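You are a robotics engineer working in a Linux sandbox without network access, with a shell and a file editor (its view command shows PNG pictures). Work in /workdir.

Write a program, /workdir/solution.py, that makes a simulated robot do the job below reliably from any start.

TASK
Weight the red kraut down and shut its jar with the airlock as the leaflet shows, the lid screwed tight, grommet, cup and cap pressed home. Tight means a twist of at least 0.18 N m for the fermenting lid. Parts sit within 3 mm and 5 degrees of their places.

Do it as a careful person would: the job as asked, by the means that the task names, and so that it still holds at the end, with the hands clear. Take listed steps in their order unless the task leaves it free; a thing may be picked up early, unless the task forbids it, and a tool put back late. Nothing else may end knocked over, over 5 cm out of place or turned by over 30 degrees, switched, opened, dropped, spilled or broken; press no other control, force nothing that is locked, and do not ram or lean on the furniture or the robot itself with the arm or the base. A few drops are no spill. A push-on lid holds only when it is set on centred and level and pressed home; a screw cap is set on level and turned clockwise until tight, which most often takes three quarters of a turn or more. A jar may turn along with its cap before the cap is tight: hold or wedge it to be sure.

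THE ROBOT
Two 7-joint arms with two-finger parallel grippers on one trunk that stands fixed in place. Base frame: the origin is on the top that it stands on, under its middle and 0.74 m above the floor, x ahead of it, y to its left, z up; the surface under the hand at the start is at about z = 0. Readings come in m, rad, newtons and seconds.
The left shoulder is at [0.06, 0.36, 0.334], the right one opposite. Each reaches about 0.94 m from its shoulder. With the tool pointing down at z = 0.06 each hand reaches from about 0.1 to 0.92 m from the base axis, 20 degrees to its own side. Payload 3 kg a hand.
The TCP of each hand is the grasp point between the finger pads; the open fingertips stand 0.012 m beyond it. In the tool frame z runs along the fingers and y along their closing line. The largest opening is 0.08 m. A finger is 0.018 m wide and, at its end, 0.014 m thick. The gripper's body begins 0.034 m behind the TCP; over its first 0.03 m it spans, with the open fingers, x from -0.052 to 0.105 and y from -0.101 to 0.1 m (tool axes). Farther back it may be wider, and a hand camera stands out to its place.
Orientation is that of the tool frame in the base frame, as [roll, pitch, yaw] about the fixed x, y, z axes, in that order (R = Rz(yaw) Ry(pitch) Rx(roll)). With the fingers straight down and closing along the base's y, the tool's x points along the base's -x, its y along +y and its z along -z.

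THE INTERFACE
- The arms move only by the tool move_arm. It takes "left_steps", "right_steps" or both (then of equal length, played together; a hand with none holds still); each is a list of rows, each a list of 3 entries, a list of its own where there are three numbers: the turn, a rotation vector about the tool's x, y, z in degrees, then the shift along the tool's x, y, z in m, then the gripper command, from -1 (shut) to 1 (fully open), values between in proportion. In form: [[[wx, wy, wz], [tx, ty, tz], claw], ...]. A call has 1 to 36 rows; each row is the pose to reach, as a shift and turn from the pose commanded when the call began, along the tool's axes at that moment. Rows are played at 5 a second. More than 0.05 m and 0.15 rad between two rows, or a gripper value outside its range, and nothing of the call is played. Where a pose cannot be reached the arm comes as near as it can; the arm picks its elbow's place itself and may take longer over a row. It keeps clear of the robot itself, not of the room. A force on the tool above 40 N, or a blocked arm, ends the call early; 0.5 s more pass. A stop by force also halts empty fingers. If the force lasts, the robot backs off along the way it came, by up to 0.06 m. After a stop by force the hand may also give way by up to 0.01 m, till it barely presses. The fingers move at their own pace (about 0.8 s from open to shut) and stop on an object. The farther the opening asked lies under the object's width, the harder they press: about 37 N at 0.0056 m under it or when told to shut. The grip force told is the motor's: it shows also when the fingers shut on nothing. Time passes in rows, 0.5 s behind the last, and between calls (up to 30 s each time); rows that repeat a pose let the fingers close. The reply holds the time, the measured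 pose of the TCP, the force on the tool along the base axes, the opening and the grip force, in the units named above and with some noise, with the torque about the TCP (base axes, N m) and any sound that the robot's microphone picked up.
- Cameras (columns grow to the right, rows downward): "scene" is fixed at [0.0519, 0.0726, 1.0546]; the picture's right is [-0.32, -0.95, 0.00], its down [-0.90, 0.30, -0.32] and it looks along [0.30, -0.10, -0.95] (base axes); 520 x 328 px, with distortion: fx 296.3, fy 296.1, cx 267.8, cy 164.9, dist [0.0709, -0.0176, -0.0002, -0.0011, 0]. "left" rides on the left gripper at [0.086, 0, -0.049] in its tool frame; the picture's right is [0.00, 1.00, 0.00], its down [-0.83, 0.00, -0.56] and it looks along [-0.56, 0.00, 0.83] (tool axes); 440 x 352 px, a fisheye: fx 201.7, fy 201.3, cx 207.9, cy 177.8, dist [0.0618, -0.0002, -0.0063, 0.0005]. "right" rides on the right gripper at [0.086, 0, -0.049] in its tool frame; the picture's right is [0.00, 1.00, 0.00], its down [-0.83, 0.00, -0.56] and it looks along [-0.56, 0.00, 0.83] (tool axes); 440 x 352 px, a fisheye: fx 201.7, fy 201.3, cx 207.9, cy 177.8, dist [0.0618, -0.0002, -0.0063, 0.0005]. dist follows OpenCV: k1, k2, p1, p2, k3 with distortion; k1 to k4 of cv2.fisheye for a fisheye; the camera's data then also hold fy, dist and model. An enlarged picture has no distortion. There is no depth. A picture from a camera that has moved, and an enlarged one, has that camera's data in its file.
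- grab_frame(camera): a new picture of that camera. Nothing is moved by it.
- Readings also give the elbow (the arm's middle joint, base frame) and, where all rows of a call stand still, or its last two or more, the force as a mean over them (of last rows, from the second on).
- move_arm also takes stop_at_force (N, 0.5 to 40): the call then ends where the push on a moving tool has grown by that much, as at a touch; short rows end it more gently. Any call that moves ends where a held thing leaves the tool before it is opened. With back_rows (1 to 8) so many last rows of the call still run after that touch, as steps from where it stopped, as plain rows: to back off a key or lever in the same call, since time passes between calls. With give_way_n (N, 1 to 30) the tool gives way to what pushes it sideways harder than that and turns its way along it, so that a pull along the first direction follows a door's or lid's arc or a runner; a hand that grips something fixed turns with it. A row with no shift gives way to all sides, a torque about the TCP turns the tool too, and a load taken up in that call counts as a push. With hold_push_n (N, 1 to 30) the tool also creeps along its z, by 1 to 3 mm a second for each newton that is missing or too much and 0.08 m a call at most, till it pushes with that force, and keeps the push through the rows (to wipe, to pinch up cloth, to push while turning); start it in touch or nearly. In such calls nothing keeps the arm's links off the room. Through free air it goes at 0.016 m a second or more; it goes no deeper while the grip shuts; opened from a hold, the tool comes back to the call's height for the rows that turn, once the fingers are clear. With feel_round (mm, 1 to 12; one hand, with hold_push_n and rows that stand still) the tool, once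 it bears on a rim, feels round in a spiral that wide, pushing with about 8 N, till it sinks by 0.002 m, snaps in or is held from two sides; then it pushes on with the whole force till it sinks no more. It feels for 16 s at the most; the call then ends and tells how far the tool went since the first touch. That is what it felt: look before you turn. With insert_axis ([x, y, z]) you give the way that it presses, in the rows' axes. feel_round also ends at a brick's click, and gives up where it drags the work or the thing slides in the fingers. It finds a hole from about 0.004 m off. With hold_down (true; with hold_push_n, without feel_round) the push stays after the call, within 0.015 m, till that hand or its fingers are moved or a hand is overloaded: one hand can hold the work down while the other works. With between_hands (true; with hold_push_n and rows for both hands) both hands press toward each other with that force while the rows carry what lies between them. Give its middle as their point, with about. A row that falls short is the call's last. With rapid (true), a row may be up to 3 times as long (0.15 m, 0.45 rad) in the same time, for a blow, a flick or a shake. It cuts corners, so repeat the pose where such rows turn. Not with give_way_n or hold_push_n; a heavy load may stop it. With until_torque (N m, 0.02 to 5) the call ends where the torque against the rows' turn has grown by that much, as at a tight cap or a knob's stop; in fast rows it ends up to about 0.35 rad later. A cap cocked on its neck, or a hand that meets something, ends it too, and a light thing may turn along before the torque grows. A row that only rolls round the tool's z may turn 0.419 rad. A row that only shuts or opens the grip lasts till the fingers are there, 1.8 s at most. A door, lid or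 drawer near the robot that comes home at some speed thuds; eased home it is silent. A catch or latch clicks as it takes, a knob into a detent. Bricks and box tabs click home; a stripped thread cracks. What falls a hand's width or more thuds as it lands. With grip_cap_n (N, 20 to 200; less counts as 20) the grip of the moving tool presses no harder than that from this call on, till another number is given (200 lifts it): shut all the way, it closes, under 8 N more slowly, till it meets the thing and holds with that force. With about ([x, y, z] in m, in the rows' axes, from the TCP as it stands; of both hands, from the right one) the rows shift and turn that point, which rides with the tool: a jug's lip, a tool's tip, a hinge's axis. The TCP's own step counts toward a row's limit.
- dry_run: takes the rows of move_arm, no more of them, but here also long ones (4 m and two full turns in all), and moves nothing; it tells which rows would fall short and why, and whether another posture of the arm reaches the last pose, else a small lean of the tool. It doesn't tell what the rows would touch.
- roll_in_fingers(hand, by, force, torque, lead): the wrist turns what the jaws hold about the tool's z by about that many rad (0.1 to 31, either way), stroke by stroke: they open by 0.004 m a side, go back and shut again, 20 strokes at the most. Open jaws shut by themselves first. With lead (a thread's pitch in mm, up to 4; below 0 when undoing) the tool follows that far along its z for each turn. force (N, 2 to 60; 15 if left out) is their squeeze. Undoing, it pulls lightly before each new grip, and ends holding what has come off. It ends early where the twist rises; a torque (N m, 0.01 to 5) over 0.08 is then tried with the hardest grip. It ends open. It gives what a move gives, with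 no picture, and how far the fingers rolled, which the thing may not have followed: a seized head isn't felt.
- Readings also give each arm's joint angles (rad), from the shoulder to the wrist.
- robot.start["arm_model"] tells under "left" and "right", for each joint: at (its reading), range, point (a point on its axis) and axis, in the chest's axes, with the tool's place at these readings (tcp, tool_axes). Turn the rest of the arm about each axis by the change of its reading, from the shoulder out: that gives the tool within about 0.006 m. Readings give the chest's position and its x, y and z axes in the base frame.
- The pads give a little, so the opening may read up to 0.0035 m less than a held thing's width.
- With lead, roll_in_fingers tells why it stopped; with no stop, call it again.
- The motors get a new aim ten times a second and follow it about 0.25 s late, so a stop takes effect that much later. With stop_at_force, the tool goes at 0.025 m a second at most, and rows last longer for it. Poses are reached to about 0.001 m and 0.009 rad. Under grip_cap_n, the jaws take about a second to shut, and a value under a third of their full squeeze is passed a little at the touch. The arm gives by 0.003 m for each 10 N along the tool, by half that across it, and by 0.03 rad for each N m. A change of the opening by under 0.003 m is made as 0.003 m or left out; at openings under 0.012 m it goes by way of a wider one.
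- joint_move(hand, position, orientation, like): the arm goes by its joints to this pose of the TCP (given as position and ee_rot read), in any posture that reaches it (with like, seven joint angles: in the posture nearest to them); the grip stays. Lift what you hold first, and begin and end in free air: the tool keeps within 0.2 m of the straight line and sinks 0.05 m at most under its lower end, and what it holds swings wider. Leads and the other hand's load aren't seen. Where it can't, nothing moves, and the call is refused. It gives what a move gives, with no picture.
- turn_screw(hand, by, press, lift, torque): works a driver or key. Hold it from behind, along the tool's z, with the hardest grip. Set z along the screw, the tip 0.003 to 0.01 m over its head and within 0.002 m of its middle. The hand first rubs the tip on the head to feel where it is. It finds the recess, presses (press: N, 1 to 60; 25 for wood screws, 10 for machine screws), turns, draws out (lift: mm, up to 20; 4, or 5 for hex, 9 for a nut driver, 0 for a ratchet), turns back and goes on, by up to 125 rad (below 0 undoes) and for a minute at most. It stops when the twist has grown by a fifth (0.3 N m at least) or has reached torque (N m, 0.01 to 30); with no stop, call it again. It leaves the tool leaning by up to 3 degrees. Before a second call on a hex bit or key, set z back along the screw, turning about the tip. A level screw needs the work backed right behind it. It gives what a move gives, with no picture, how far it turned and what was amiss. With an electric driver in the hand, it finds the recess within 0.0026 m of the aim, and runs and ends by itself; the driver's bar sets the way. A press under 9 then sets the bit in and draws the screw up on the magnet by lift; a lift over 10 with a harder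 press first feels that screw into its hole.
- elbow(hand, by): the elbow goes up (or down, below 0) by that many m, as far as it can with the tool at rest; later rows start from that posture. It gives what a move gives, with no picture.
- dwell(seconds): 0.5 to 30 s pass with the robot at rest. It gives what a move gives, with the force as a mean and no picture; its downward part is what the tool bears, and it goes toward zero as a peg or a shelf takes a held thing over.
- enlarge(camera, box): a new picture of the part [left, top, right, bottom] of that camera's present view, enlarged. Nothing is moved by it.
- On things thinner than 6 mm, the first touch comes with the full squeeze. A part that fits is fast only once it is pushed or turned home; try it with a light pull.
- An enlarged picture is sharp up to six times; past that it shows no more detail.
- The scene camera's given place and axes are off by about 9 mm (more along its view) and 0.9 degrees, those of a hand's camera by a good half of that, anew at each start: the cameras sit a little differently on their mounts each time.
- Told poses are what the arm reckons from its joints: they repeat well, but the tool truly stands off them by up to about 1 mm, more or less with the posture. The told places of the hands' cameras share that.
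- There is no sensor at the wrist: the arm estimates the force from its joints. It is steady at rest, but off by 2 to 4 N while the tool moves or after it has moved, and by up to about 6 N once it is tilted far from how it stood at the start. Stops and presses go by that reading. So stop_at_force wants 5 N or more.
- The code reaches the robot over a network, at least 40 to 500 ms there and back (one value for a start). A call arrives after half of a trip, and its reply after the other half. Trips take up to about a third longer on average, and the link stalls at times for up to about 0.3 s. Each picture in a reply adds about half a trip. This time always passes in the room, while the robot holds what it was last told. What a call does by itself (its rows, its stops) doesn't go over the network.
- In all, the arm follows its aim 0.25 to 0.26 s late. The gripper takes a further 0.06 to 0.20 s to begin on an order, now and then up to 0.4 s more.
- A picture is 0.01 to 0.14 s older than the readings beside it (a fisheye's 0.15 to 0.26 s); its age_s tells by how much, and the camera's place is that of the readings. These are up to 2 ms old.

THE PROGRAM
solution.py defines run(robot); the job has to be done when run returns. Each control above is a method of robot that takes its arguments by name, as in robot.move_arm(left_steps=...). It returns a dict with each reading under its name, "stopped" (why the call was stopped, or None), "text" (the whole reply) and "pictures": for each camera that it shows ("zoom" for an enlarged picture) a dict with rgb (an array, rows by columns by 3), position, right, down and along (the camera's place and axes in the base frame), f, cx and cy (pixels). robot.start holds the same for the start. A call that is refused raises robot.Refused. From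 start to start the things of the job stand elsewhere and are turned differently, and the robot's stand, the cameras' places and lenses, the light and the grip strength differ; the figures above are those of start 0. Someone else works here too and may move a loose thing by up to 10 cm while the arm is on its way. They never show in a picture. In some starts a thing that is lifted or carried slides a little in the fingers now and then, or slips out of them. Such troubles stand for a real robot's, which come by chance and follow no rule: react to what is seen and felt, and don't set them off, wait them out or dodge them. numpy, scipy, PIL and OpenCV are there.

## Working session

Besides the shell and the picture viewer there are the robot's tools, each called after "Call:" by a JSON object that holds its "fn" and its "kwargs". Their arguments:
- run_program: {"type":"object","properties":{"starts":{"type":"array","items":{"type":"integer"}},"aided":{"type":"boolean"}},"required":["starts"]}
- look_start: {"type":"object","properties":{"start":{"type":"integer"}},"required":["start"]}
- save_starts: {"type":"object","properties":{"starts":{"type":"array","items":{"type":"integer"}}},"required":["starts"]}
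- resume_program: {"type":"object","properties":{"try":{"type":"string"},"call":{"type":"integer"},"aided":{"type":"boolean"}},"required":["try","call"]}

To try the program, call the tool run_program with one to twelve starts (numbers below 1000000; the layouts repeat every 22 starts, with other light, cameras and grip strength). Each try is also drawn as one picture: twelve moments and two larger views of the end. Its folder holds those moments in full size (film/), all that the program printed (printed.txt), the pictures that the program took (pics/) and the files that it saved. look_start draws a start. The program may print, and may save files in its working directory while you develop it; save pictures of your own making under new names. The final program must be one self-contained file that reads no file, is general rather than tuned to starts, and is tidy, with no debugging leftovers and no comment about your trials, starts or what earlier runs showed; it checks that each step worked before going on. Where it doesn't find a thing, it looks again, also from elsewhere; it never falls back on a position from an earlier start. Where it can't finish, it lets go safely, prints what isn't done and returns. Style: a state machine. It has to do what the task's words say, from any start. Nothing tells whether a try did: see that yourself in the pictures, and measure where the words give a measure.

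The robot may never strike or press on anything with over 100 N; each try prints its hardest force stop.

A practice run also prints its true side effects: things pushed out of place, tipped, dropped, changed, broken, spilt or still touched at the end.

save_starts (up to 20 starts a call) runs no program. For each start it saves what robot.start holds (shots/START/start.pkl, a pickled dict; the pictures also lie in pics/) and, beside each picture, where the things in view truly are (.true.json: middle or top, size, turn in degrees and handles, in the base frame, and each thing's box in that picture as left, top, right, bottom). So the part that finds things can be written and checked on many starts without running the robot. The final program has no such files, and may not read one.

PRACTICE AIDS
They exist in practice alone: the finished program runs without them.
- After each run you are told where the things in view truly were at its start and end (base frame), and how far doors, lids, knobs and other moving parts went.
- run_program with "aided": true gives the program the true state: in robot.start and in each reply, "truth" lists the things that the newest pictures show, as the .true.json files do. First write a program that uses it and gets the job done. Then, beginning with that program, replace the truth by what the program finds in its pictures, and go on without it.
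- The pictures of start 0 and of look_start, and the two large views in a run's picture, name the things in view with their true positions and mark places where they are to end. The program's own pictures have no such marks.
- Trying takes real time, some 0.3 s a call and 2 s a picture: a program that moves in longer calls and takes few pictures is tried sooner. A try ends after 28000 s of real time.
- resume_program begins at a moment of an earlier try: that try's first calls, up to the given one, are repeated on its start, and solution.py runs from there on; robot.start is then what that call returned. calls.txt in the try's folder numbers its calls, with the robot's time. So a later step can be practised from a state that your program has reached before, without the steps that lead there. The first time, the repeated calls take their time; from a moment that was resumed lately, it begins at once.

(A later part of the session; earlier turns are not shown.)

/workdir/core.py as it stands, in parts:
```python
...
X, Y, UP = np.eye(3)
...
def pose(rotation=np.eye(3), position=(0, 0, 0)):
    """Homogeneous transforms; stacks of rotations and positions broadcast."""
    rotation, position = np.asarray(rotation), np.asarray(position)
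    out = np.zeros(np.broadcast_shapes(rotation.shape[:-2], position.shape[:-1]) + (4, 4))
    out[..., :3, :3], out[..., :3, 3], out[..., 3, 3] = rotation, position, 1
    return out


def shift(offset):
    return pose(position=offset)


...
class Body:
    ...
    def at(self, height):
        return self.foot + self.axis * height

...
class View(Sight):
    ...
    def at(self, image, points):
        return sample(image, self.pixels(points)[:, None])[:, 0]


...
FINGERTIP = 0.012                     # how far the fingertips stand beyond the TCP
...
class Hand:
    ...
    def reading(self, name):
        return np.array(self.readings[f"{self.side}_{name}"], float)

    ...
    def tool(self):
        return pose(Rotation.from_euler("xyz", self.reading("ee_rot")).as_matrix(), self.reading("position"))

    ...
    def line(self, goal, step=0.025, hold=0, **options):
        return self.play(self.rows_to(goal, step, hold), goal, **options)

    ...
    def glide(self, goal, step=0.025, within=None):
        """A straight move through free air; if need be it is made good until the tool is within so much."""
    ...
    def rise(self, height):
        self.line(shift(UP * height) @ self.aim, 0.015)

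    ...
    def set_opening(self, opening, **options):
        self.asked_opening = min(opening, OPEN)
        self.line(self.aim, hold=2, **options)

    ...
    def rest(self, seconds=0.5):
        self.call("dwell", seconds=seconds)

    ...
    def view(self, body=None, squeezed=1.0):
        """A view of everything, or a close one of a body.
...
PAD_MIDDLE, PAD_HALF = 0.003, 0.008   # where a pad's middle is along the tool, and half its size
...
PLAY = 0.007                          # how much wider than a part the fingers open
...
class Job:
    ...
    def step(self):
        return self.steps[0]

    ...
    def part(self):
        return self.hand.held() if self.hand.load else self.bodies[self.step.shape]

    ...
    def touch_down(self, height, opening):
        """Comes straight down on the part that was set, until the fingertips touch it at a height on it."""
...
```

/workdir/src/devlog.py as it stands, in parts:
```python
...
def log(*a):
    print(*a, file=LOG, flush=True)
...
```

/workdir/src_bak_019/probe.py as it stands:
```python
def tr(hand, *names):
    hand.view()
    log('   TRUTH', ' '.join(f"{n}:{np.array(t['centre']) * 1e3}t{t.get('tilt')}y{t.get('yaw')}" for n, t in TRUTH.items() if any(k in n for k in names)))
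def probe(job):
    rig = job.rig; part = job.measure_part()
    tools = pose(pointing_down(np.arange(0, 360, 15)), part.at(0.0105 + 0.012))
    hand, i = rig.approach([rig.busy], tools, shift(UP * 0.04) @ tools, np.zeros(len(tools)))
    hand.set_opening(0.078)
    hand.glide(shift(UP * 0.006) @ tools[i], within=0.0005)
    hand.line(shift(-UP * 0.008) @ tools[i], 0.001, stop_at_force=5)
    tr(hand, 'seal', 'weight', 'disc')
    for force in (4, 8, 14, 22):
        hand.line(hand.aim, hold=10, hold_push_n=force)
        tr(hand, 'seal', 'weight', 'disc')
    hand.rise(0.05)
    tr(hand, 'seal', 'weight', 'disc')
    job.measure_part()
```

```bash
cd /workdir && grep -h "SITS lid\|FELT\|== screw\|measure lid\|measure jar" runs/027_start23/log.txt | sed -n '/== screw/,$p' | head -14 | ./sq 170; echo; awk '/== set_on cap/{f=1} f' runs/027_start15/log.txt | ./sq 170 | grep -v " join \|c80 ->" | head -64
```

```text
== screw lid cpu46 
 F46 measure lid v[70] foot [272.4 -40.8 115.2] tilt 0.1 moved [ 0.1 -0.2 0.1] 0.2deg q0.75 o0.95 err [0.4 0.2 0.2] tilt 0 
 FELT -0.4
 F47 measure lid v[71, 73] foot [272.6 -41.3 108.9] tilt 0.2 moved [ 0.2 -0.5 -6.2] 0.4deg q0.75 o0.98 err [-0.4 -0.3 0.9] tilt 0 
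 F48 measure jar v[72, 74] foot [274.8 -44.5 0. ] tilt 0.2 moved [ 1.2 -2.7 0. ] 0.2deg q0.56 o0.00 err [ 1.7 -3.3 0. ] tilt 0 
 SITS lid False above seat -0.1 off jar [-2.1 3.2] tilt 0.2
 SITS lid True above seat -0.1 off jar [-2.1 3.2] tilt 0.2
== screw lid cpu48 
 F49 measure lid v[75] foot [272.5 -41.4 109.1] tilt 0.1 moved [-0.1 -0.1 0.2] 0.1deg q0.73 o0.90 err [-0.5 -0.4 1.1] tilt 0 
 FELT 0.4
 F50 measure lid v[76, 78] foot [273. -41.2 108.9] tilt 0.3 moved [0.5 0.2 0. ] 0.2deg q0.77 o0.95 err [-0.1 -0.2 0.9] tilt 0 
 F51 measure jar v[77, 79] foot [272.3 -41. 0. ] tilt 0.1 moved [-2.3 3.6 0. ] 0.1deg q0.56 o0.00 err [-0.6 0. 0. ] tilt 0 
 SITS lid True above seat -0.1 off jar [ 0.6 -0.2] tilt 0.3
 F69 measure lid v[110] foot [272.7 -41.2 109.1] tilt 0.1 moved [ 0.4 -0.3 0.1] 0.1deg q0.77 o0.95 err [-0.3 -0.2 1.1] tilt 0 

== set_on cap cpu87 
 F84 measure lid v[125] foot [291.5 -26.2 109.7] tilt 0.1 moved [0.2 0.3 0.7] 0.1deg q0.96 o0.97 err [ 0.4 -1.2 1.7] tilt 0 
 #553 t787 l move 3r [65.1 0. 14. ] c0 -> [291.1 -25.9 238.8] F[-0.7 -0.2 -0.9] Tz0.00 w42.0 g20 
 F85 measure cap v[126] foot [291. -26.4 221. ] tilt 0.1 moved 0.1deg q0.97 o0.70 err [-0. -0.3 0. ] tilt 1 
 F86 measure lid v[125, 127] foot [291.5 -26.2 109.5] tilt 0.1 moved [0. 0. 0.5] 0.1deg q0.89 o0.96 err [ 0.5 -1.1 1.5] tilt 0 
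 #557 t789 l move 1r [-0. -0.1 -0. ] [-0.1 0. 8. ] c0 -> [291.1 -26.4 231.1] F[-0.2 0.1 -1.7] Tz0.10 w42.0 g21 
 #559 t791 l move 1r [0.4 0.2 0.1] c0 -> [291. -26.4 231.2] F[-0.2 0. -1.7] Tz0.10 w42.0 g20 
 #561 t793 l move 1r [0.3 0.2 0.1] c0 -> [291.4 -25.5 231. ] F[ 0.2 -0.4 -1.5] Tz0.06 w42.0 g20 
 #563 t797 l move 9r [-1.1 -0.4 24.2] c0 stop_at_force=7 -> [291.5 -26.6 211.2] F[-1.2 -0.8 -0.1] Tz-0.02 w42.0 g20 TOUCH r9
 LETGO above seat 1.7 off jar [-0. -0.6] tilt 0.1 lean 1
 #564 t798 l move 3r c49 grip_cap_n=200 -> [291.5 -26.5 211.2] F[-0.8 -1.1 -1.6] Tz-0.02 w48.9 g0 
 #565 t800 l move 4r [ 0. 0. -25.] c49 -> [291. -26.5 236. ] F[ 0.1 -2. -1.9] Tz0.20 w48.9 g0 
 #566 t802 l move 5r [ 0.9 -0. -60. ] c49 -> [290.3 -26.3 296. ] F[-2. 0.2 0.9] Tz0.14 w48.9 g0 
== check cap cpu87 
 F87 measure cap v[128, 130] foot [291. -26. 193.2] tilt 0.6 moved [-0.4 0.2 -0.3] 0.6deg q0.91 o0.97 err [ 0.1 -0.1 0.2] tilt 0 
 F88 measure lid v[129, 131] foot [291.2 -26.4 110. ] tilt 0.1 moved [-0.2 -0.3 1. ] 0.1deg q0.87 o0.97 err [ 0.2 -1.4 2. ] tilt 0 
 SITS cap True above seat 1.4 off jar [-0.2 0.5] tilt 0.6
== press cap cpu88 
 F89 measure cap v[132] foot [291.2 -26. 193.3] tilt 0.5 moved [ 0.2 -0.1 0.1] 0.2deg q0.98 o0.89 err [ 0.2 -0.1 0.3] tilt 0 
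 #580 t817 l move 3r c16 -> [290.6 -26.6 279.5] F[-1.4 0.1 1.3] Tz0.00 w16.2 g0 
 #581 t818 l move 2r [ 0.1 0.1 44. ] c16 -> [290.7 -26.5 234.9] F[-1. 1. 0.] Tz0.10 w16.2 g0 
 #583 t821 l move 5r [ 0. -0. 14.] c16 stop_at_force=6 -> [290.7 -26.9 230.5] F[-2. 1.5 1.1] Tz0.05 w16.2 g0 heard: snap | TOUCH r4
 #584 t823 l move 9r c16 hold_push_n=8 -> [290.9 -27.3 230.4] F[-3.6 3.4 7.2] Tz0.02 w16.2 g0 
 #585 t826 l move 9r c16 hold_push_n=14 -> [290.9 -27.3 230.3] F[-3.7 4.3 14. ] Tz0.03 w16.2 g1 
 #586 t828 l move 9r c16 hold_push_n=20 -> [290.9 -27.4 230.2] F[-4.5 6.4 21.4] Tz0.02 w16.2 g1 
 #587 t830 l move 9r c16 hold_push_n=26 -> [291. -27.4 230.2] F[-6.3 5.9 25.7] Tz0.04 w16.2 g1 
 #588 t833 l move 9r c16 hold_push_n=30 -> [291.3 -27.5 230. ] F[-7.6 7.4 30.8] Tz0.05 w16.2 g1 
 FELT 2.2
 #589 t834 l move 3r [ 0.1 0.1 -40. ] c16 -> [290.6 -26.4 257.6] F[-0.5 0.8 -0.3] Tz0.00 w16.2 g0 
== check cap cpu88 
 F90 measure cap v[133, 135] foot [291.8 -26.4 193.2] tilt 0.1 moved [ 0.5 -0.4 0.1] 0.6deg q0.93 o0.97 err [-0.2 -0.4 0.2] tilt 0 
 F91 measure lid v[134, 136] foot [291.4 -26.2 109.7] tilt 0.1 moved [0. 0.3 0.7] 0.1deg q0.78 o0.96 err [ 0.5 -0.2 1.7] tilt 0 
 SITS cap True above seat 1.4 off jar [ 0.3 -0.1] tilt 0.1
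== press cap cpu89 
 F92 measure cap v[137] foot [291.7 -26.6 193.1] tilt 0.1 moved [-0.1 -0.2 -0.2] 0.1deg q0.97 o0.95 err [-0.3 -0.6 0.1] tilt 0 
 #607 t859 l move 3r c16 -> [291.3 -26.7 279.6] F[-0.4 0.4 -0.2] Tz0.15 w16.2 g0 
 #608 t860 l move 2r [ 0.1 0.2 44. ] c16 -> [291.5 -27.3 235.3] F[-1.1 1.3 1.1] Tz0.21 w16.2 g0 
 #610 t862 l move 5r [ 0. 0. 14.] c16 stop_at_force=6 -> [291.5 -27.5 230.5] F[-0.7 1.1 2. ] Tz0.14 w16.2 g0 TOUCH r4
 #611 t865 l move 9r c16 hold_push_n=8 -> [291.5 -27.3 230.4] F[-1. 0.2 8. ] Tz0.14 w16.2 g0 
 #612 t867 l move 9r c16 hold_push_n=14 -> [291.7 -27.7 230.3] F[-2.5 4.4 13.7] Tz0.17 w16.2 g0 
 #613 t869 l move 9r c16 hold_push_n=20 -> [291.7 -27.6 230.3] F[-3.2 3.7 20. ] Tz0.15 w16.2 g0 
 #614 t872 l move 9r c16 hold_push_n=26 -> [291.9 -27.7 230.2] F[-4.5 5.3 25.2] Tz0.14 w16.2 g0 
 #615 t874 l move 9r c16 hold_push_n=30 -> [291.9 -27.8 230.2] F[-5.2 6.5 29.8] Tz0.14 w16.2 g0 
 FELT 2.4
 #616 t876 l move 3r [ 0.2 0.1 -40. ] c16 -> [291.7 -26.9 258.2] F[-0.2 0.7 1.5] Tz0.21 w16.2 g0 
== check cap cpu89 
 F93 measure cap v[138, 140] foot [291.4 -26.8 193. ] tilt 0.3 moved [-0.2 -0.2 -0.2] 0.3deg q0.93 o0.97 err [-0.5 -0.9 0. ] tilt 0 
 F94 measure lid v[139, 141] foot [291.2 -26.7 109.9] tilt 0.0 moved [-0.1 -0.3 0.9] 0.0deg q0.89 o0.98 err [-0.8 -0.7 1.9] tilt 0 
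 SITS cap True above seat 1.2 off jar [ 0.2 -0.1] tilt 0.3
== note cap cpu90 it does not sit as it should
== recover cap cpu90 
== find cap cpu90 
 F95 identify cap v[142] foot [289.1 -27.5 181.5] tilt 2.3 moved [ -2.9 -1.5 -20.8] 2.3deg q0.95 o0.95 err [ -2.4 -1.5 -11.5] tilt 0 margin 61
 F96 identify cap v[143, 142] foot [291.6 -26.7 193.1] tilt 0.5 moved [ 2.1 0.8 11.6] 0.5deg q0.86 o0.92 err [-0.3 -0.8 0.1] tilt 0 margin 106
 SITS cap True above seat 1.3 off jar [0.4 0. ] tilt 0.5
== pick cap cpu94 
 #637 t907 l move 3r c49 -> [291.6 -27.6 281.2] F[-1.3 0.9 0.4] Tz0.10 w48.6 g0 
 F97 measure cap v[145] foot [291.7 -26.4 192.9] tilt 0.4 moved [ 0.1 0.3 -0.2] 0.1deg q0.94 o0.96 err [-0.2 -0.5 -0.1] tilt 0 
 #640 t909 l move 2r [-0. 0.1 -0. ] [-0.3 -0.3 40.2] c49 -> [291.2 -26.9 240.9] F[-0.3 1.2 0.3] Tz0.17 w48.6 g0 
 #642 t912 l move 7r [ 0. 0. 30.] c49 stop_at_force=8 -> [291.8 -27.2 211.5] F[0.6 1.7 1.2] Tz0.11 w48.6 g0 
 #643 t914 l move 3r c0 grip_cap_n=20 -> [291.9 -26.8 211.6] F[3.5 0.3 1.3] Tz0.09 w41.4 g19 
 #644 t916 l move 10r [ -0.1 0. -20. ] c0 stop_at_force=11 -> [291.9 -26.6 211.6] F[2.2 0.8 0.7] Tz0.06 w41.4 g20 TOUCH r5
 #645 t916 l move 1r [ 0. -0. 0.7] c0 -> [291.9 -26.6 211.6] F[2.3 0.8 0.6] Tz0.04 w41.4 g20 
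 LETGO above seat 1.1 off jar [0.4 0.5] tilt 0.4 lean 0
```

```bash
cd /workdir && awk '/== set_on cap/{f=1} f' runs/027_start15/log.txt | ./sq 170 | grep -v " join \|c80 ->" | tail -n +65 | grep "==\|heard\|SITS\|FELT\|measure cap\|hold_push" | head -50; grep "truth" runs/027_start15/log.txt | tail -3 | cut -c1-400;  for s in 13 15 16 18 19 22 39 23; do echo $s $(awk '/^== /{n=$3} /heard: snap/{printf "%s:snap%s ", n, ($0 ~ /hold_push/ ? "P":"T")} /FELT/{printf "%s:F%s ", n, $2}' runs/027_start$s/log.txt); done
```

```text
== note cap cpu97 it is stuck where it is
== recover cap cpu97 
== find cap cpu97 
 SITS cap True above seat 0.8 off jar [0.3 0.6] tilt 0.5
== check cap cpu100 
 F100 measure cap v[149, 151] foot [292. -26.6 193.5] tilt 0.1 moved [ 0.4 -0.4 0.9] 0.5deg q0.94 o0.92 err [-0. -0.6 0.5] tilt 0 
 SITS cap True above seat 1.7 off jar [ 0.3 -0.3] tilt 0.1
== press cap cpu101 
 F102 measure cap v[153] foot [292.1 -26.6 193.1] tilt 0.2 moved [ 0.2 -0. -0.4] 0.2deg q0.96 o0.83 err [ 0.1 -0.6 0.1] tilt 0 
 #681 t964 l move 9r c16 hold_push_n=8 -> [291.9 -26.6 230.5] F[-0.7 0.2 8. ] Tz0.01 w16.2 g0 
 #682 t966 l move 9r c16 hold_push_n=14 -> [292. -26.7 230.4] F[-2.6 2.8 13.7] Tz0.01 w16.2 g0 
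 #683 t969 l move 9r c16 hold_push_n=20 -> [292.1 -26.9 230.4] F[-4.1 5.2 21.2] Tz0.01 w16.2 g0 
 #684 t971 l move 9r c16 hold_push_n=26 -> [292.4 -26.9 230.3] F[-5. 6.6 26.1] Tz0.01 w16.2 g0 
 #685 t974 l move 9r c16 hold_push_n=30 -> [292.3 -26.9 230.3] F[-3.7 6.8 30.2] Tz-0.01 w16.2 g0 
 FELT 2.5
== check cap cpu101 
 F103 measure cap v[154, 156] foot [291.3 -26.5 192.5] tilt 0.7 moved [-0.8 0.1 -1. ] 0.8deg q0.97 o0.98 err [-0.5 -0.5 -0.5] tilt 0 
 SITS cap True above seat 0.7 off jar [-0.1 0. ] tilt 0.7
== press cap cpu102 
 F105 measure cap v[158] foot [292. -26.9 192.6] tilt 0.6 moved [ 0.7 -0.4 0.1] 0.2deg q0.98 o0.75 err [ 0.1 -0.9 -0.4] tilt 0 
 #706 t1000 l move 9r c16 hold_push_n=8 -> [292.2 -27.8 230.4] F[-2.9 4.4 8.8] Tz0.09 w15.9 g0 
 #707 t1002 l move 9r c16 hold_push_n=14 -> [292.3 -27.9 230.3] F[-3.9 5.9 13.8] Tz0.10 w15.9 g0 
 #708 t1005 l move 9r c16 hold_push_n=20 -> [292.4 -28.1 230.2] F[-5.9 8.5 21.9] Tz0.16 w15.9 g0 
 #709 t1007 l move 9r c16 hold_push_n=26 -> [292.3 -28.1 230.2] F[-4.6 8.6 26. ] Tz0.16 w15.9 g0 
 #710 t1010 l move 9r c16 hold_push_n=30 -> [292.4 -28.1 230.2] F[-6.6 7.5 28.7] Tz0.17 w15.9 g0 
 FELT 2.4
== check cap cpu102 
 F106 measure cap v[159, 161] foot [292.7 -26.8 193.1] tilt 1.1 moved [0.6 0.1 0.6] 1.9deg q0.86 o0.97 err [ 0.5 -0.6 0.1] tilt 0 
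 SITS cap True above seat 1.3 off jar [ 0.5 -0.7] tilt 1.1
== note cap cpu103 it does not sit as it should
== recover cap cpu103 
== find cap cpu103 
 SITS cap True above seat 0.7 off jar [-0.5 -0.9] tilt 0.4
== pick cap cpu107 
 F110 measure cap v[166] foot [292.1 -27.1 193.1] tilt 0.5 moved [ 0.4 -0.2 0.6] 0.4deg q0.97 o0.85 err [ 0.1 -1. 0.1] tilt 0 
 #741 t1057 l move 10r [ -0.2 0.1 -20. ] c0 stop_at_force=11 -> [291.8 -26.8 211.7] F[0.3 0.3 0.3] Tz-0.05 w41.7 g20 heard: pop | TOUCH r4
== note cap cpu110 it is stuck where it is
== recover cap cpu110 
== find cap cpu110 
 SITS cap True above seat 0.6 off jar [ 0.5 -0.9] tilt 0.7
== check cap cpu114 
 F113 measure cap v[170, 172] foot [291.4 -26.7 192.6] tilt 0.7 moved [-1.3 0.3 0.1] 1.3deg q0.94 o0.98 err [-0.6 -0.9 -0.4] tilt 0 
 SITS cap True above seat 0.8 off jar [-0.3 0.2] tilt 0.7
== press cap cpu114 
 F115 measure cap v[174] foot [291.7 -26.7 192.9] tilt 0.5 moved [ 0.4 -0. 0.4] 0.3deg q0.98 o0.85 err [-0.2 -0.8 -0.1] tilt 0 
 #774 t1101 l move 9r c16 hold_push_n=8 -> [291.9 -27.6 230.1] F[-1.2 1.2 6.3] Tz-0.09 w15.6 g0 
 #775 t1103 l move 9r c16 hold_push_n=14 -> [291.8 -27.8 229.2] F[-3.4 5.9 14.3] Tz-0.06 w15.6 g0 heard: snap
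== check cap cpu114 
 F116 measure cap v[175, 177] foot [291.9 -26.5 191.9] tilt 0.3 moved [ 0.1 0.2 -0.7] 0.5deg q0.94 o0.93 err [-0.1 -0.6 -0.1] tilt 0 
 SITS cap True above seat 0.1 off jar [-0.1 0.2] tilt 0.3
   truth jar:[292. -26.  61.]t0y-100.0 packing disc:[292. -26. 103.]t0y-159.0 weight:[292. -25. 106.]t0y-84.0 seal:[292. -26. 119.]t0y-159.0 bell:[291. -27. 191.]t0y-68.0 lid:[292. -26. 128.]t0y89.0 grommet:[292. -26. 148.]t0y155.0 cup:[292. -26. 174.]t0y-29.0
   truth jar:[292. -26.  61.]t0y-100.0 packing disc:[292. -26. 103.]t0y-159.0 weight:[292. -25. 106.]t0y-84.0 seal:[293. -26. 119.]t0y-159.0 bell:[292. -27. 191.]t0y-68.0 lid:[292. -26. 128.]t0y89.0 grommet:[292. -26. 148.]t0y155.0 cup:[292. -26. 174.]t0y-29.0
   truth jar:[292. -26.  61.]t0y-100.0 packing disc:[292. -26. 103.]t0y-159.0 weight:[292. -25. 106.]t0y-84.0 seal:[293. -26. 119.]t0y-159.0 bell:[292. -27. 191.]t0y-68.0 lid:[292. -26. 128.]t0y89.0 grommet:[292. -26. 148.]t0y155.0 cup:[292. -26. 174.]t0y-29.0
13 seal:F0.0 lid:F-0.0 grommet:snapP cup:snapP cap:snapP
15 seal:F0.2 lid:F0.8 grommet:snapP cup:snapP cap:snapT cap:F2.2 cap:F2.4 cap:F2.5 cap:F2.4 cap:snapP
16 seal:F0.0 lid:F-0.4 grommet:snapP cup:snapP cap:snapP cap:snapT
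18 seal:F-0.3 lid:F0.6 grommet:snapP cup:snapP cap:snapP
19 seal:F0.0 lid:F-0.8 grommet:snapP cup:snapP cap:snapP
22 seal:F0.4 lid:F-0.2 grommet:snapP cup:snapP cap:snapP
39 seal:F-2.3 seal:F0.2 lid:F-0.1 grommet:snapP cup:snapP cap:snapP
23 seal:F-2.3 seal:F0.1 lid:F-0.4 lid:F0.4 grommet:snapP cup:snapP cap:snapP
```

```bash
cd /workdir && grep -l "pop" runs/02*_start*/log.txt; awk '/== set_on cap/{f=1} f' runs/027_start16/log.txt | ./sq 170 | grep -v " join \|c80 ->" | sed -n '9,50p'; grep -h -B3 -A3 "snap, pop" runs/027_start*/log.txt | ./sq 170
```

```text
runs/025_start6/log.txt
runs/025_start9/log.txt
runs/026_start10/log.txt
runs/026_start11/log.txt
runs/026_start14/log.txt
runs/026_start2/log.txt
runs/026_start7/log.txt
runs/027_start15/log.txt
runs/027_start16/log.txt
runs/027_start23/log.txt
 #675 t964 l move 3r c49 grip_cap_n=200 -> [ 343. -111.8 210.3] F[-1.2 -0.1 0.6] Tz0.10 w49.0 g0 
 #676 t966 l move 4r [ -0. 0. -25.] c49 -> [ 349.4 -111.9 234. ] F[ 0.6 -0.3 -0.3] Tz-0.01 w49.0 g0 
 #677 t967 l move 4r [-15.1 -0.1 -58.1] c49 -> [ 349.4 -111.3 294.1] F[ 1.1 -0.2 1.7] Tz-0.16 w49.0 g0 
== check cap cpu115 
 F98 measure cap v[145, 147] foot [ 342.3 -111.2 192.9] tilt 0.6 moved [-0.2 0.2 -0.8] 0.6deg q0.94 o0.97 err [-0.6 -0.3 -0.1] tilt 0 
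 F99 measure lid v[146, 148] foot [ 342.7 -111.4 109.2] tilt 0.0 moved [ 0.2 -0. 0.2] 0.0deg q0.90 o0.98 err [-0.3 -0.4 1.2] tilt 0 
 SITS cap True above seat 1.1 off jar [-0.4 0.2] tilt 0.6
== press cap cpu115 
 F100 measure cap v[149] foot [ 342.3 -111.3 192.7] tilt 0.4 moved [-0. -0.1 -0.2] 0.2deg q0.98 o0.90 err [-0.6 -0.4 -0.3] tilt 0 
 #691 t982 l move 3r c16 -> [ 342.8 -111.8 278.8] F[0.6 0.8 1.1] Tz-0.05 w16.3 g0 
 #692 t983 l move 2r [-0.1 0.1 44. ] c16 -> [ 342.7 -111.9 234.8] F[ 0.7 0.9 -0.2] Tz0.03 w16.3 g0 
 #694 t985 l move 5r [-0. -0. 14.] c16 stop_at_force=6 -> [ 342.9 -111.9 230.1] F[-0.2 -0.6 1.2] Tz0.05 w16.3 g0 TOUCH r4
 #695 t988 l move 9r c16 hold_push_n=8 -> [ 342.7 -112.2 229.9] F[ 0. -0.6 7.9] Tz0.08 w16.3 g0 
 #696 t990 l move 9r c16 hold_push_n=14 -> [ 342.9 -112.5 229.6] F[-1. 1.6 14.8] Tz0.09 w16.3 g0 
 #697 t992 l move 9r c16 hold_push_n=20 -> [ 343.1 -112.4 228.8] F[-1.7 3.9 19.8] Tz0.13 w16.3 g0 heard: snap, pop
 #698 t994 l move 3r [ 0.1 -0. -40. ] c16 -> [ 342.1 -111.2 258.6] F[-0.2 0.3 0.6] Tz-0.11 w16.3 g0 heard: snap
== check cap cpu115 
 F101 measure cap v[150, 152] foot [ 342.7 -111.3 191.3] tilt 0.5 moved [ 0.4 0. -1.6] 0.1deg q0.95 o0.97 err [-0.3 0.6 -0.7] tilt 0 
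 F102 measure lid v[151, 153] foot [ 342.7 -111.3 109.1] tilt 0.2 moved [-0. 0.2 0.1] 0.2deg q0.89 o0.97 err [-0.3 -0.4 1.1] tilt 0 
 SITS cap True above seat -0.5 off jar [ 0. -0.] tilt 0.5
== finish cpu116 
cpu116
 #694 t985 l move 5r [-0. -0. 14.] c16 stop_at_force=6 -> [ 342.9 -111.9 230.1] F[-0.2 -0.6 1.2] Tz0.05 w16.3 g0 TOUCH r4
 #695 t988 l move 9r c16 hold_push_n=8 -> [ 342.7 -112.2 229.9] F[ 0. -0.6 7.9] Tz0.08 w16.3 g0 
 #696 t990 l move 9r c16 hold_push_n=14 -> [ 342.9 -112.5 229.6] F[-1. 1.6 14.8] Tz0.09 w16.3 g0 
 #697 t992 l move 9r c16 hold_push_n=20 -> [ 343.1 -112.4 228.8] F[-1.7 3.9 19.8] Tz0.13 w16.3 g0 heard: snap, pop
 #698 t994 l move 3r [ 0.1 -0. -40. ] c16 -> [ 342.1 -111.2 258.6] F[-0.2 0.3 0.6] Tz-0.11 w16.3 g0 heard: snap
 #699 t996 l move 3r c80 -> [ 342.6 -111.5 258.6] F[ 1.3 0.2 -0.1] Tz0.07 w79.6 g0 
== check cap cpu115 
```

```bash
cd /workdir && for f in runs/02[567]_start*/log.txt; do awk -v f=$f '/^== /{n=$2" "$3} /heard:.*(pop|snap)/{a[++k]=n": "$0; if ($0 ~ /pop/) p[k]=1} END{for(i=1;i<=k;i++) if(p[i]||p[i-1]||p[i+1]) print substr(f,6,11), a[i]}' $f; done | ./sq 190 | sed 's/Tz[^ ]* //; s/ t[0-9]* / /' | head -60
```

```text
025_start6/ press cup: #476 r move 9r c20 hold_push_n=20 -> [202.3 -65.7 212.5] F[-2.9 -5.9 19.5] w20.4 g0 heard: snap
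025_start6/ press cap: #626 r move 9r c16 hold_push_n=20 -> [201.8 -64.2 230.2] F[-3.3 -4.5 21.1] w16.3 g0 heard: snap, pop
025_start9/ press cup: #476 r move 9r c20 hold_push_n=20 -> [306.6 4.7 210.7] F[-4.2 -9. 21.3] w20.7 g0 heard: snap
025_start9/ press cap: #595 r move 9r c16 hold_push_n=26 -> [307.4 5.4 228.4] F[-4.3 -7.1 25.6] w16.7 g0 heard: snap, pop
026_start10 press cup: #726 l move 9r c20 hold_push_n=20 -> [364.2 16.9 211. ] F[-7. 3.9 20.7] w20.8 g1 heard: snap
026_start10 press cap: #837 l move 9r c16 hold_push_n=14 -> [364.4 17.1 229.1] F[-2.6 -1.2 12.9] w16.5 g0 heard: snap, pop
026_start10 press cap: #838 l move 3r [ 0.1 -0. -40. ] c16 -> [364.2 17.8 264.2] F[-1.1 -1.8 -1. ] w16.5 g0 heard: snap
026_start11 press cup: #856 l move 9r c20 hold_push_n=20 -> [309.3 23.3 211. ] F[-5.6 3.3 20.3] w19.5 g1 heard: snap
026_start11 press cap: #974 r move 9r c16 hold_push_n=14 -> [309.4 25.4 229.1] F[-2. -2.3 14. ] w15.8 g0 heard: snap, pop
026_start11 press cap: #975 r move 3r [ 0.1 -0. -40. ] c16 -> [309.6 24.9 262.8] F[ 0.2 -0.1 -1. ] w15.8 g0 heard: snap
026_start14 press cup: #570 r move 9r c20 hold_push_n=26 -> [ 263.7 -121.7 210.6] F[-4.3 -5.4 25.8] w19.4 g0 heard: snap
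026_start14 press cap: #687 l move 9r c16 hold_push_n=20 -> [ 264.1 -123.1 228.7] F[-2.3 2.4 19.4] w16.0 g1 heard: snap, pop
026_start2/ press grommet: #867 l move 5r [-0. 0. 14.] c12 stop_at_force=6 -> [205.6 -14.9 171.3] F[ 0. -0.5 1.3] w11.6 g0 heard: snap | TOUCH r4
026_start2/ pick grommet: #944 l move 4r [ -2.8 0. -19.8] c24 -> [206.2 -14.2 184.4] F[-0.6 -1.3 -0.6] w26.9 g10 heard: pop
026_start2/ set_on grommet: #959 l move 6r [ 1.3 -0.1 17. ] c24 stop_at_force=7 -> [204.3 -14.3 164.3] F[ 0. -3. -2.3] w26.9 g11 heard: snap | TOUCH r6
026_start7/ press cup: #501 l move 9r c20 hold_push_n=26 -> [312.4 8.7 211.1] F[-3.7 6.2 27.6] w20.3 g0 heard: snap
026_start7/ press cap: #614 l move 9r c16 hold_push_n=14 -> [313.1 8.8 228.9] F[-2.8 2.5 15.4] w15.8 g1 heard: snap, pop
026_start7/ press cap: #615 l move 3r [ -0.1 0. -40. ] c16 -> [312.1 9.4 263. ] F[ 0. -0.1 -0.1] w15.5 g0 heard: snap
027_start15 press cap: #583 l move 5r [ 0. -0. 14.] c16 stop_at_force=6 -> [290.7 -26.9 230.5] F[-2. 1.5 1.1] w16.2 g0 heard: snap | TOUCH r4
027_start15 pick cap: #741 l move 10r [ -0.2 0.1 -20. ] c0 stop_at_force=11 -> [291.8 -26.8 211.7] F[0.3 0.3 0.3] w41.7 g20 heard: pop | TOUCH r4
027_start15 press cap: #775 l move 9r c16 hold_push_n=14 -> [291.8 -27.8 229.2] F[-3.4 5.9 14.3] w15.6 g0 heard: snap
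027_start16 press cup: #554 l move 9r c20 hold_push_n=20 -> [ 343.1 -112.1 211. ] F[-2.2 6.9 19.1] w19.7 g0 heard: snap
027_start16 press cap: #697 l move 9r c16 hold_push_n=20 -> [ 343.1 -112.4 228.8] F[-1.7 3.9 19.8] w16.3 g0 heard: snap, pop
027_start16 press cap: #698 l move 3r [ 0.1 -0. -40. ] c16 -> [ 342.1 -111.2 258.6] F[-0.2 0.3 0.6] w16.3 g0 heard: snap
027_start23 press cap: #721 l move 9r c16 hold_push_n=26 -> [273.4 -43. 228.7] F[-4.2 7.5 27.2] w15.7 g0 heard: snap
027_start23 press cap: #722 l move 3r [ 0.1 0.1 -40. ] c16 -> [272.9 -41.5 258.2] F[0.8 0.1 0.7] w15.4 g0 heard: pop
```

```bash
cd /workdir && cat src/probe.py | head -8; cat build.py; awk '/== set_on cap/{f=1} f' runs/027_start23/log.txt | ./sq 170 | grep -v " join \|c80 ->" | sed -n '7,40p'; ls runs/027_start23/state_7*; tail -32 runs/027_start23/calls.txt | cut -c1-150 | head -12
```

```text
def tr(hand, *names):
    hand.view()
    log('   TRUTH', ' '.join(f"{n[:9]}:{np.array(t['centre']) * 1e3}t{t.get('tilt')}y{t.get('yaw')}" for n, t in TRUTH.items() if any(k in n for k in names) and 'board' not in n and 'leaf' not in n), 'q7', round(hand.posture[6], 2), 'T', hand.reading('torque') * 100, 'F', hand.reading('force'))
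def probe(job):
    job.come_down_on(LID_TOP, job.step.width + 2 * PLAY)
    hand = job.hand; job.width = job.step.width
    hand.glide(shift(UP * 0.026) @ job.on_top(LID_TOP), within=0.0007)
    hand.glide(shift(-UP * 0.02) @ hand.aim, 0.005)
import sys,glob
# build.py [dev tail files...] [state files (*.gz)...] : solution.py = src/p*.py (+ tails)
src=''.join(open(f).read().strip('\n')+'\n\n\n' for f in sorted(glob.glob('/workdir/src/p[0-9]*.py'))).rstrip('\n')+'\n'
open('/workdir/core.py','w').write(src)
for f in sys.argv[1:]:
    if not f.endswith('.gz'): src+='\n\n'+open('/workdir/src/'+f+'.py').read()
src=src.replace('RESUME = []','RESUME = '+repr(['/workdir/'+f for f in sys.argv[1:] if f.endswith('.gz')]))
compile(src,'solution.py','exec'); open('/workdir/solution.py','w').write(src); print(src.count('\n'),'lines')
 #697 t1106 l move 9r [-0.4 0. 24.5] c0 stop_at_force=7 -> [273.2 -42.1 211.2] F[-0.4 1.2 2.6] Tz0.03 w42.0 g19 TOUCH r9
 LETGO above seat 1.6 off jar [ 0.3 -0.8] tilt 0.1 lean 1
 #698 t1108 l move 3r c49 grip_cap_n=200 -> [273.2 -41. 211. ] F[0.2 0.4 1.1] Tz0.02 w49.0 g0 
 #699 t1109 l move 4r [ 0. 0. -25.] c49 -> [273. -41.5 235.7] F[0.4 0.6 0.7] Tz-0.19 w49.0 g0 
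 #700 t1111 l move 5r [ 1.1 -0.1 -60. ] c49 -> [272.2 -41.6 296.1] F[ 0.4 -0.4 -0.3] Tz-0.09 w49.0 g0 
== check cap cpu145 
 F119 measure cap v[162, 164] foot [272.6 -41.4 192.8] tilt 0.6 moved [-0.2 0.1 -0.7] 0.6deg q0.92 o0.94 err [-0.3 0.5 -0.2] tilt 0 
 F120 measure lid v[163, 165] foot [272.7 -41.8 109.7] tilt 0.0 moved [-0.1 -0.3 0.7] 0.0deg q0.80 o0.97 err [-0.3 0.2 1.7] tilt 0 
 SITS cap True above seat 1.0 off jar [-0.1 0.4] tilt 0.6
== press cap cpu146 
 F121 measure cap v[166] foot [272.6 -41.5 192.8] tilt 0.5 moved [ 0.1 -0.1 -0. ] 0.2deg q0.96 o0.83 err [-0.3 0.4 -0.2] tilt 0 
 #714 t1129 l move 3r c16 -> [272.7 -41.5 278.6] F[ 0.4 -0.6 0.8] Tz-0.04 w15.4 g0 
 #715 t1130 l move 2r [ 0. 0.1 44. ] c16 -> [273. -41.8 234.4] F[0.5 0.7 1.5] Tz-0.06 w15.4 g0 
 #717 t1133 l move 5r [ 0. 0. 14.] c16 stop_at_force=6 -> [273. -41.9 230.2] F[0.7 1.2 2.2] Tz-0.02 w15.4 g0 TOUCH r4
 #718 t1135 l move 9r c16 hold_push_n=8 -> [273.4 -41.9 230. ] F[-0.1 0.9 8.3] Tz-0.02 w15.4 g0 
 #719 t1138 l move 9r c16 hold_push_n=14 -> [273.4 -42.3 229.9] F[-0.7 2.6 13.3] Tz-0.01 w15.4 g0 
 #720 t1140 l move 9r c16 hold_push_n=20 -> [273.6 -42.6 229.5] F[-1.9 4.3 19.9] Tz-0.01 w15.4 g0 
 #721 t1143 l move 9r c16 hold_push_n=26 -> [273.4 -43. 228.7] F[-4.2 7.5 27.2] Tz0.01 w15.7 g0 heard: snap
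 #722 t1144 l move 3r [ 0.1 0.1 -40. ] c16 -> [272.9 -41.5 258.2] F[0.8 0.1 0.7] Tz0.03 w15.4 g0 heard: pop
== check cap cpu146 
 F122 measure cap v[167, 169] foot [273. -41.8 191. ] tilt 0.3 moved [ 0.4 -0.3 -1.8] 0.6deg q0.92 o0.95 err [ 0.1 0.2 -1. ] tilt 0 
 F123 measure lid v[168, 170] foot [272.9 -41.4 108.7] tilt 0.1 moved [ 0.1 0.5 -0.3] 0.1deg q0.73 o0.96 err [-0.1 0.6 0.7] tilt 0 
 SITS cap True above seat -0.8 off jar [ 0.1 -0.4] tilt 0.3
== finish cpu147 
cpu147
runs/027_start23/state_701.gz
runs/027_start23/state_709.gz
runs/027_start23/state_723.gz
runs/027_start23/state_77.gz
706 1119.8 s joint_move
707 1121.0 s dwell
708 1121.2 s enlarge
709 1121.7 s enlarge
710 1125.1 s joint_move
711 1125.3 s dry_run
712 1126.6 s dwell
713 1126.8 s enlarge
714 1128.9 s move_arm
715 1130.0 s move_arm
716 1131.3 s dwell
717 1132.9 s move_arm
```

```bash
cd /workdir && cat > src/probe.py <<'E'
def tr(hand):
    hand.view()
    log('   TRUTH', ' '.join(f"{n[-7:]}:{np.array(t['centre']) * 1e3}t{t.get('tilt')}" for n, t in TRUTH.items() if any(k in n for k in ('cap', 'cup', 'grommet', 'bell', 'lid'))))
def listen(hand, s=1.5):
    hand.rest(s); log(f"      rest z{hand.tool[2,3]*1e3:.1f} F{hand.reading('force')}")
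def pull(job, force):
    hand = job.hand; job.width = job.step.width
    hand.set_opening(job.width + PLAY)
    goal = pose(hand.aim[:3, :3], job.part.at(0.016) + UP * PAD_MIDDLE)
    hand.line(goal, 0.005, stop_at_force=8)
    hand.set_opening(0, grip_cap_n=20); listen(hand)
    for i in range(force):
        r = hand.line(shift(UP * 0.001) @ hand.aim, 0.001); listen(hand, 0.5)
        if 'pop' in r['text'] or hand.tool[2, 3] - goal[2, 3] > 0.003: break
    hand.line(goal, 0.002, stop_at_force=6)
    hand.set_opening(job.width + PLAY); hand.rise(0.04); tr(hand)
def down(job):
    hand = job.hand
    hand.set_opening(0.016)
    goal = pose(hand.aim[:3, :3], job.part.at(0.024) + UP * FINGERTIP)
    hand.glide(shift(UP * 0.006) @ goal, within=0.0007)
    hand.line(shift(-UP * 0.008) @ goal, 0.003, stop_at_force=6)
def probe(job):
    hand = job.hand
    job.touch_down(*job.step.press)
    for force in (8, 14, 20, 26, 30):
        if 'snap' in hand.line(hand.aim, hold=8, hold_push_n=force)['text']: break
    listen(hand); listen(hand, 3)
    for i in range(10):
        hand.rise(0.001); listen(hand, 0.5)
    hand.rise(0.03); tr(hand)
    log('== pull'); pull(job, 9)
    for rep in range(2):
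        log('== stepwise'); down(job)
        for i in range(16):
            r = hand.line(shift(-UP * 0.0007) @ hand.aim); listen(hand, 0.5)
            if hand.reading('force')[2] > 30 or (rep and 'snap' in r['text']): break
        hand.rise(0.04); tr(hand)
        log('== pull'); pull(job, 9)
E
python3 build.py devlog probe runs/027_start23/state_709.gz
```

```text
2049 lines
```

Call:
{"fn": "resume_program", "kwargs": {"try": "027_start23", "call": 709, "aided": true}}

```text
start 23: the program ran to its end; ended at 1209 s after 64 calls; force stops 0; side effects: kraut cap is still touched; picture: runs/028_start23/film.png
truly, at the start (base frame, m): kraut jar middle [0.272, -0.041, 0.061], turned 98.0 degrees; packing disc middle [0.177, 0.197, 0.025], turned 3.0 degrees; pickling weight middle [0.278, 0.356, 0.021], turned 136.0 degrees; jar seal middle [0.376, 0.135, 0.015], turned 152.0 degrees; airlock bell middle [0.283, -0.312, 0.029], turned 122.0 degrees; fermenting lid middle [0.235, -0.216, 0.03], turned -89.0 degrees; rubber grommet middle [0.328, -0.31, 0.02], turned -25.0 degrees; airlock cup middle [0.434, -0.257, 0.028], turned -57.0 degrees; airlock cap middle [0.427, -0.324, 0.023], turned 166.0 degrees; kraut jar leaflet middle [0.582, 0.037, 0.133], turned -87.0 degrees; blue t-shirt middle [0.285, -0.566, 0.028], its own corners (two of the hem, then the upper outer ends) [[0.222, -0.548, 0.002], [0.251, -0.635, 0.002], [0.281, -0.662, 0.001], [0.241, -0.484, 0.001]], the middle of its top edge [0.385, -0.587, 0.002], 20% lying open
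truly, at the end (base frame, m): kraut jar middle [0.272, -0.041, 0.061], turned 100.0 degrees; packing disc middle [0.273, -0.042, 0.103], turned -57.0 degrees; pickling weight middle [0.272, -0.041, 0.106], turned -108.0 degrees; fermenting lid middle [0.272, -0.041, 0.128], turned 97.0 degrees; rubber grommet middle [0.272, -0.041, 0.149], turned -90.0 degrees; airlock cup middle [0.272, -0.041, 0.174], turned -26.0 degrees; airlock cap middle [0.272, -0.041, 0.204], turned -169.0 degrees; kraut jar parts board middle [0.311, -0.245, 0.015], turned -89.0 degrees; kraut jar leaflet middle [0.582, 0.037, 0.133], turned -87.0 degrees; kraut jar parts board middle [0.315, 0.23, 0.005], turned -90.0 degrees; blue t-shirt middle [0.285, -0.566, 0.028], its own corners (two of the hem, then the upper outer ends) [[0.222, -0.548, 0.002], [0.251, -0.635, 0.002], [0.281, -0.662, 0.001], [0.241, -0.484, 0.001]], the middle of its top edge [0.385, -0.587, 0.002], 20% lying open
Traceback (most recent call last):
  File "solution.py", line 2002, in run
    probe(job) if 'probe' in globals() else job.run(getattr(job, name))
    ~~~~~^^^^^
  File "solution.py", line 2044, in probe
    log('== stepwise'); down(job)
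                        ~~~~^^^^^
  File "solution.py", line 2031, in down
    hand.glide(shift(UP * 0.006) @ goal, within=0.0007)
    ~~~~~~~~~~^^^^^^^^^^^^^^^^^^^^^^^^^^^^^^^^^^^^^^^^^
  File "solution.py", line 997, in glide
    raise NoWay(f"the {self.side} hand falls short")
<run_path>.NoWay: the left hand falls short

calls 773 cpu 2
```

```bash
cd /workdir && cat runs/028_start23/log.txt | ./sq 170 | sed 's/Tz[^ ]* //; s/ t[0-9]* / /' | head -90
```

```text
 #710 l join -> [272.6 -41.8 279.1] F[0. 0.2 0.9] w79.8 g0 
 F0 measure cap v[0] foot [272.6 -41.6 192.6] tilt 0.5 moved [-0. -0.2 -0.1] 0.2deg q0.97 o0.83 err [-0.3 0.3 -0.4] tilt 0 
 #714 l move 3r c16 -> [272.7 -41.7 279. ] F[-0.1 0.4 1.2] w15.4 g0 
 #715 l move 2r [-0.1 0.2 44. ] c16 -> [272.7 -42.2 234.5] F[0.4 0. 1.1] w15.4 g0 
 #717 l move 5r [ 0. 0. 14.] c16 stop_at_force=6 -> [272.6 -42. 230.2] F[0.8 0.6 1.7] w15.4 g0 TOUCH r4
 #718 l move 9r c16 hold_push_n=8 -> [272.9 -42.5 230. ] F[0.1 1.7 7.5] w15.7 g0 
 #719 l move 9r c16 hold_push_n=14 -> [273.1 -42.3 229.9] F[-1.1 1.7 12.6] w15.7 g0 
 #720 l move 9r c16 hold_push_n=20 -> [273. -42.3 228.7] F[-2.7 4.2 19.4] w15.7 g0 heard: snap, pop
 #721 dwell heard: snap
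 rest z228.7 F[-2.4 4.1 19.4]
 rest z228.7 F[-2.5 4.3 20. ]
 #723 l move 1r [ 0. 0. -1.] c16 -> [273. -42.3 228.7] F[-1.9 3.5 17.4] w15.7 g0 
 rest z228.7 F[-2. 3.5 17.4]
 #725 l move 1r [ 0. 0. -1.] c16 -> [273. -42.3 228.7] F[-1.6 3.1 15.1] w15.7 g0 
 rest z228.7 F[-1.3 2.7 14.9]
 #727 l move 1r [ 0. 0. -1.] c16 -> [273. -42.3 228.8] F[-1.1 2.2 12.5] w15.7 g1 
 rest z228.8 F[-1. 2.2 12.5]
 #729 l move 1r [ 0. 0. -1.] c16 -> [273. -42.2 228.8] F[-0.6 1.1 10.1] w15.7 g0 
 rest z228.8 F[-0.7 1.4 10. ]
 #731 l move 1r [ 0. 0. -1.] c16 -> [273. -42.2 228.8] F[-0.4 1.4 10.2] w15.7 g0 
 rest z228.8 F[-0.6 1.5 10.1]
 #733 l move 1r [ 0. 0. -1.] c16 -> [273. -42.1 228.9] F[0.5 0. 5.3] w15.7 g0 
 rest z228.9 F[0.4 0.1 5.3]
 #735 l move 1r [ 0. 0. -1.] c16 -> [273. -42. 228.9] F[0.4 0.1 5.4] w15.7 g0 
 rest z228.9 F[ 0.4 -0.1 5.2]
 #737 l move 1r [ 0. 0. -1.] c16 -> [273. -42.2 228.9] F[0.9 0.9 3.3] w15.7 g1 
 rest z228.9 F[0.7 1. 3.5]
 #739 l move 1r [ 0. 0. -1.] c16 -> [273. -42.2 228.9] F[1.2 0.5 0.9] w15.4 g0 
 rest z228.9 F[1.1 0.7 0.8]
 #741 l move 1r [ 0. 0. -1.] c16 -> [272.8 -42.2 230.2] F[1.2 0.7 0.2] w15.4 g0 
 rest z230.2 F[1.5 0.7 0.3]
 #743 l move 2r [ 0. 0.1 -30. ] c16 -> [273.1 -41.8 260.9] F[ 1. 0.3 -0.8] w15.4 g0 
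 TRUTH ck bell:[273. -42. 191.]t0 ing lid:[273. -42. 128.]t0 grommet:[273. -42. 149.]t0 ock cup:[273. -42. 174.]t0 ock cap:[273. -42. 204.]t0
== pull
 #745 l move 3r c49 -> [273.1 -42. 260.6] F[ 1. 0.2 -0.9] w48.4 g0 
 #746 l move 12r [ 0. -0.8 56.9] c49 stop_at_force=8 -> [272.6 -41. 203.3] F[-0.7 0. 0.8] w48.4 g0 
 #747 l move 3r c0 grip_cap_n=20 -> [273.1 -41.7 203.4] F[1.9 0.1 0.7] w42.0 g19 
 rest z203.4 F[ 1.9 -0.1 0.9]
 #749 l move 2r [ 0. 0. -1.] c0 -> [273.2 -41.6 203.4] F[ 0.2 -1.5 0.8] w42.0 g19 
 rest z203.4 F[ 0. -1.9 0.6]
 #751 l move 1r [ 0. 0. -1.] c0 -> [273.2 -41.6 203.4] F[ 0.3 -1.6 -1.7] w42.0 g19 
 rest z203.4 F[-0.7 -0.6 -2.4]
 #753 l move 2r [ 0. 0. -1.] c0 -> [273.2 -41.6 203.5] F[-0.3 -0.9 -5.6] w42.0 g20 
 rest z203.5 F[-0.7 -0.3 -5.8]
 #755 l move 1r [ 0. 0. -1.] c0 -> [273.2 -41.4 203.6] F[-0.5 -0.4 -8.7] w42.0 g19 
 rest z203.6 F[-0.3 -0.2 -9. ]
 #757 l move 2r [ 0. 0. -1.] c0 -> [272.5 -40.9 203.8] F[ -0.9 0.6 -11.5] w42.0 g19 
 rest z203.9 F[ -0.6 0.5 -11.8]
 #759 l move 1r [ 0. 0. -1.] c0 -> [272.4 -40.8 205.2] F[ -0.9 0.7 -12.2] w42.0 g19 
 rest z205.1 F[ -0.8 0.6 -12.3]
 #761 l move 2r [ 0. 0. -1.] c0 -> [272.4 -40.8 205.1] F[ -0.8 0.7 -12.3] w42.0 g19 
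 rest z205.1 F[ -0.5 0.6 -12.4]
 #763 l move 1r [ 0. 0. -1.] c0 -> [272.4 -41.5 207.1] F[ -0.5 0.6 -15.2] w42.0 g19 
 rest z206.9 F[ -0.9 1.1 -15. ]
 #765 l move 2r [ 0. 0. -1.] c0 -> [272.1 -41. 207.3] F[ -0.8 1.1 -15.3] w42.0 g19 
 rest z207.3 F[ -0.7 1. -15.2]
 #767 l move 5r [ 0. -0. 9.] c0 stop_at_force=6 -> [272.2 -41.1 203.7] F[-1.6 3.1 -2.9] w42.0 g18 
 #768 l move 3r c49 -> [272.2 -41. 203.7] F[-0.4 1.3 -0.3] w49.0 g0 
 #769 l move 3r [ 0. 0.1 -40. ] c49 -> [272.3 -41. 243.4] F[ 0.6 -0.1 1. ] w49.0 g0 
 TRUTH ck bell:[272. -41. 191.]t0 ing lid:[272. -41. 128.]t0 grommet:[272. -41. 149.]t0 ock cup:[272. -41. 174.]t0 ock cap:[272. -41. 204.]t0
== stepwise
 #771 l move 3r c16 -> [272.4 -41. 243.2] F[0.7 0.1 1. ] w16.0 g0 
 #772 l move 1r [ 0. 0. 17.] c16 -> [272. -41.1 228.9] F[-1.4 3.6 7.4] w16.2 g0 
Traceback (most recent call last):
 File "solution.py", line 2002, in run
 probe(job) if 'probe' in globals() else job.run(getattr(job, name))
 ~~~~~^^^^^
 File "solution.py", line 2044, in probe
 log('== stepwise'); down(job)
 ~~~~^^^^^
 File "solution.py", line 2031, in down
 hand.glide(shift(UP * 0.006) @ goal, within=0.0007)
 ~~~~~~~~~~^^^^^^^^^^^^^^^^^^^^^^^^^^^^^^^^^^^^^^^^^
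 File "solution.py", line 997, in glide
 raise NoWay(f"the {self.side} hand falls short")
<run_path>.NoWay: the left hand falls short

cpu2
```

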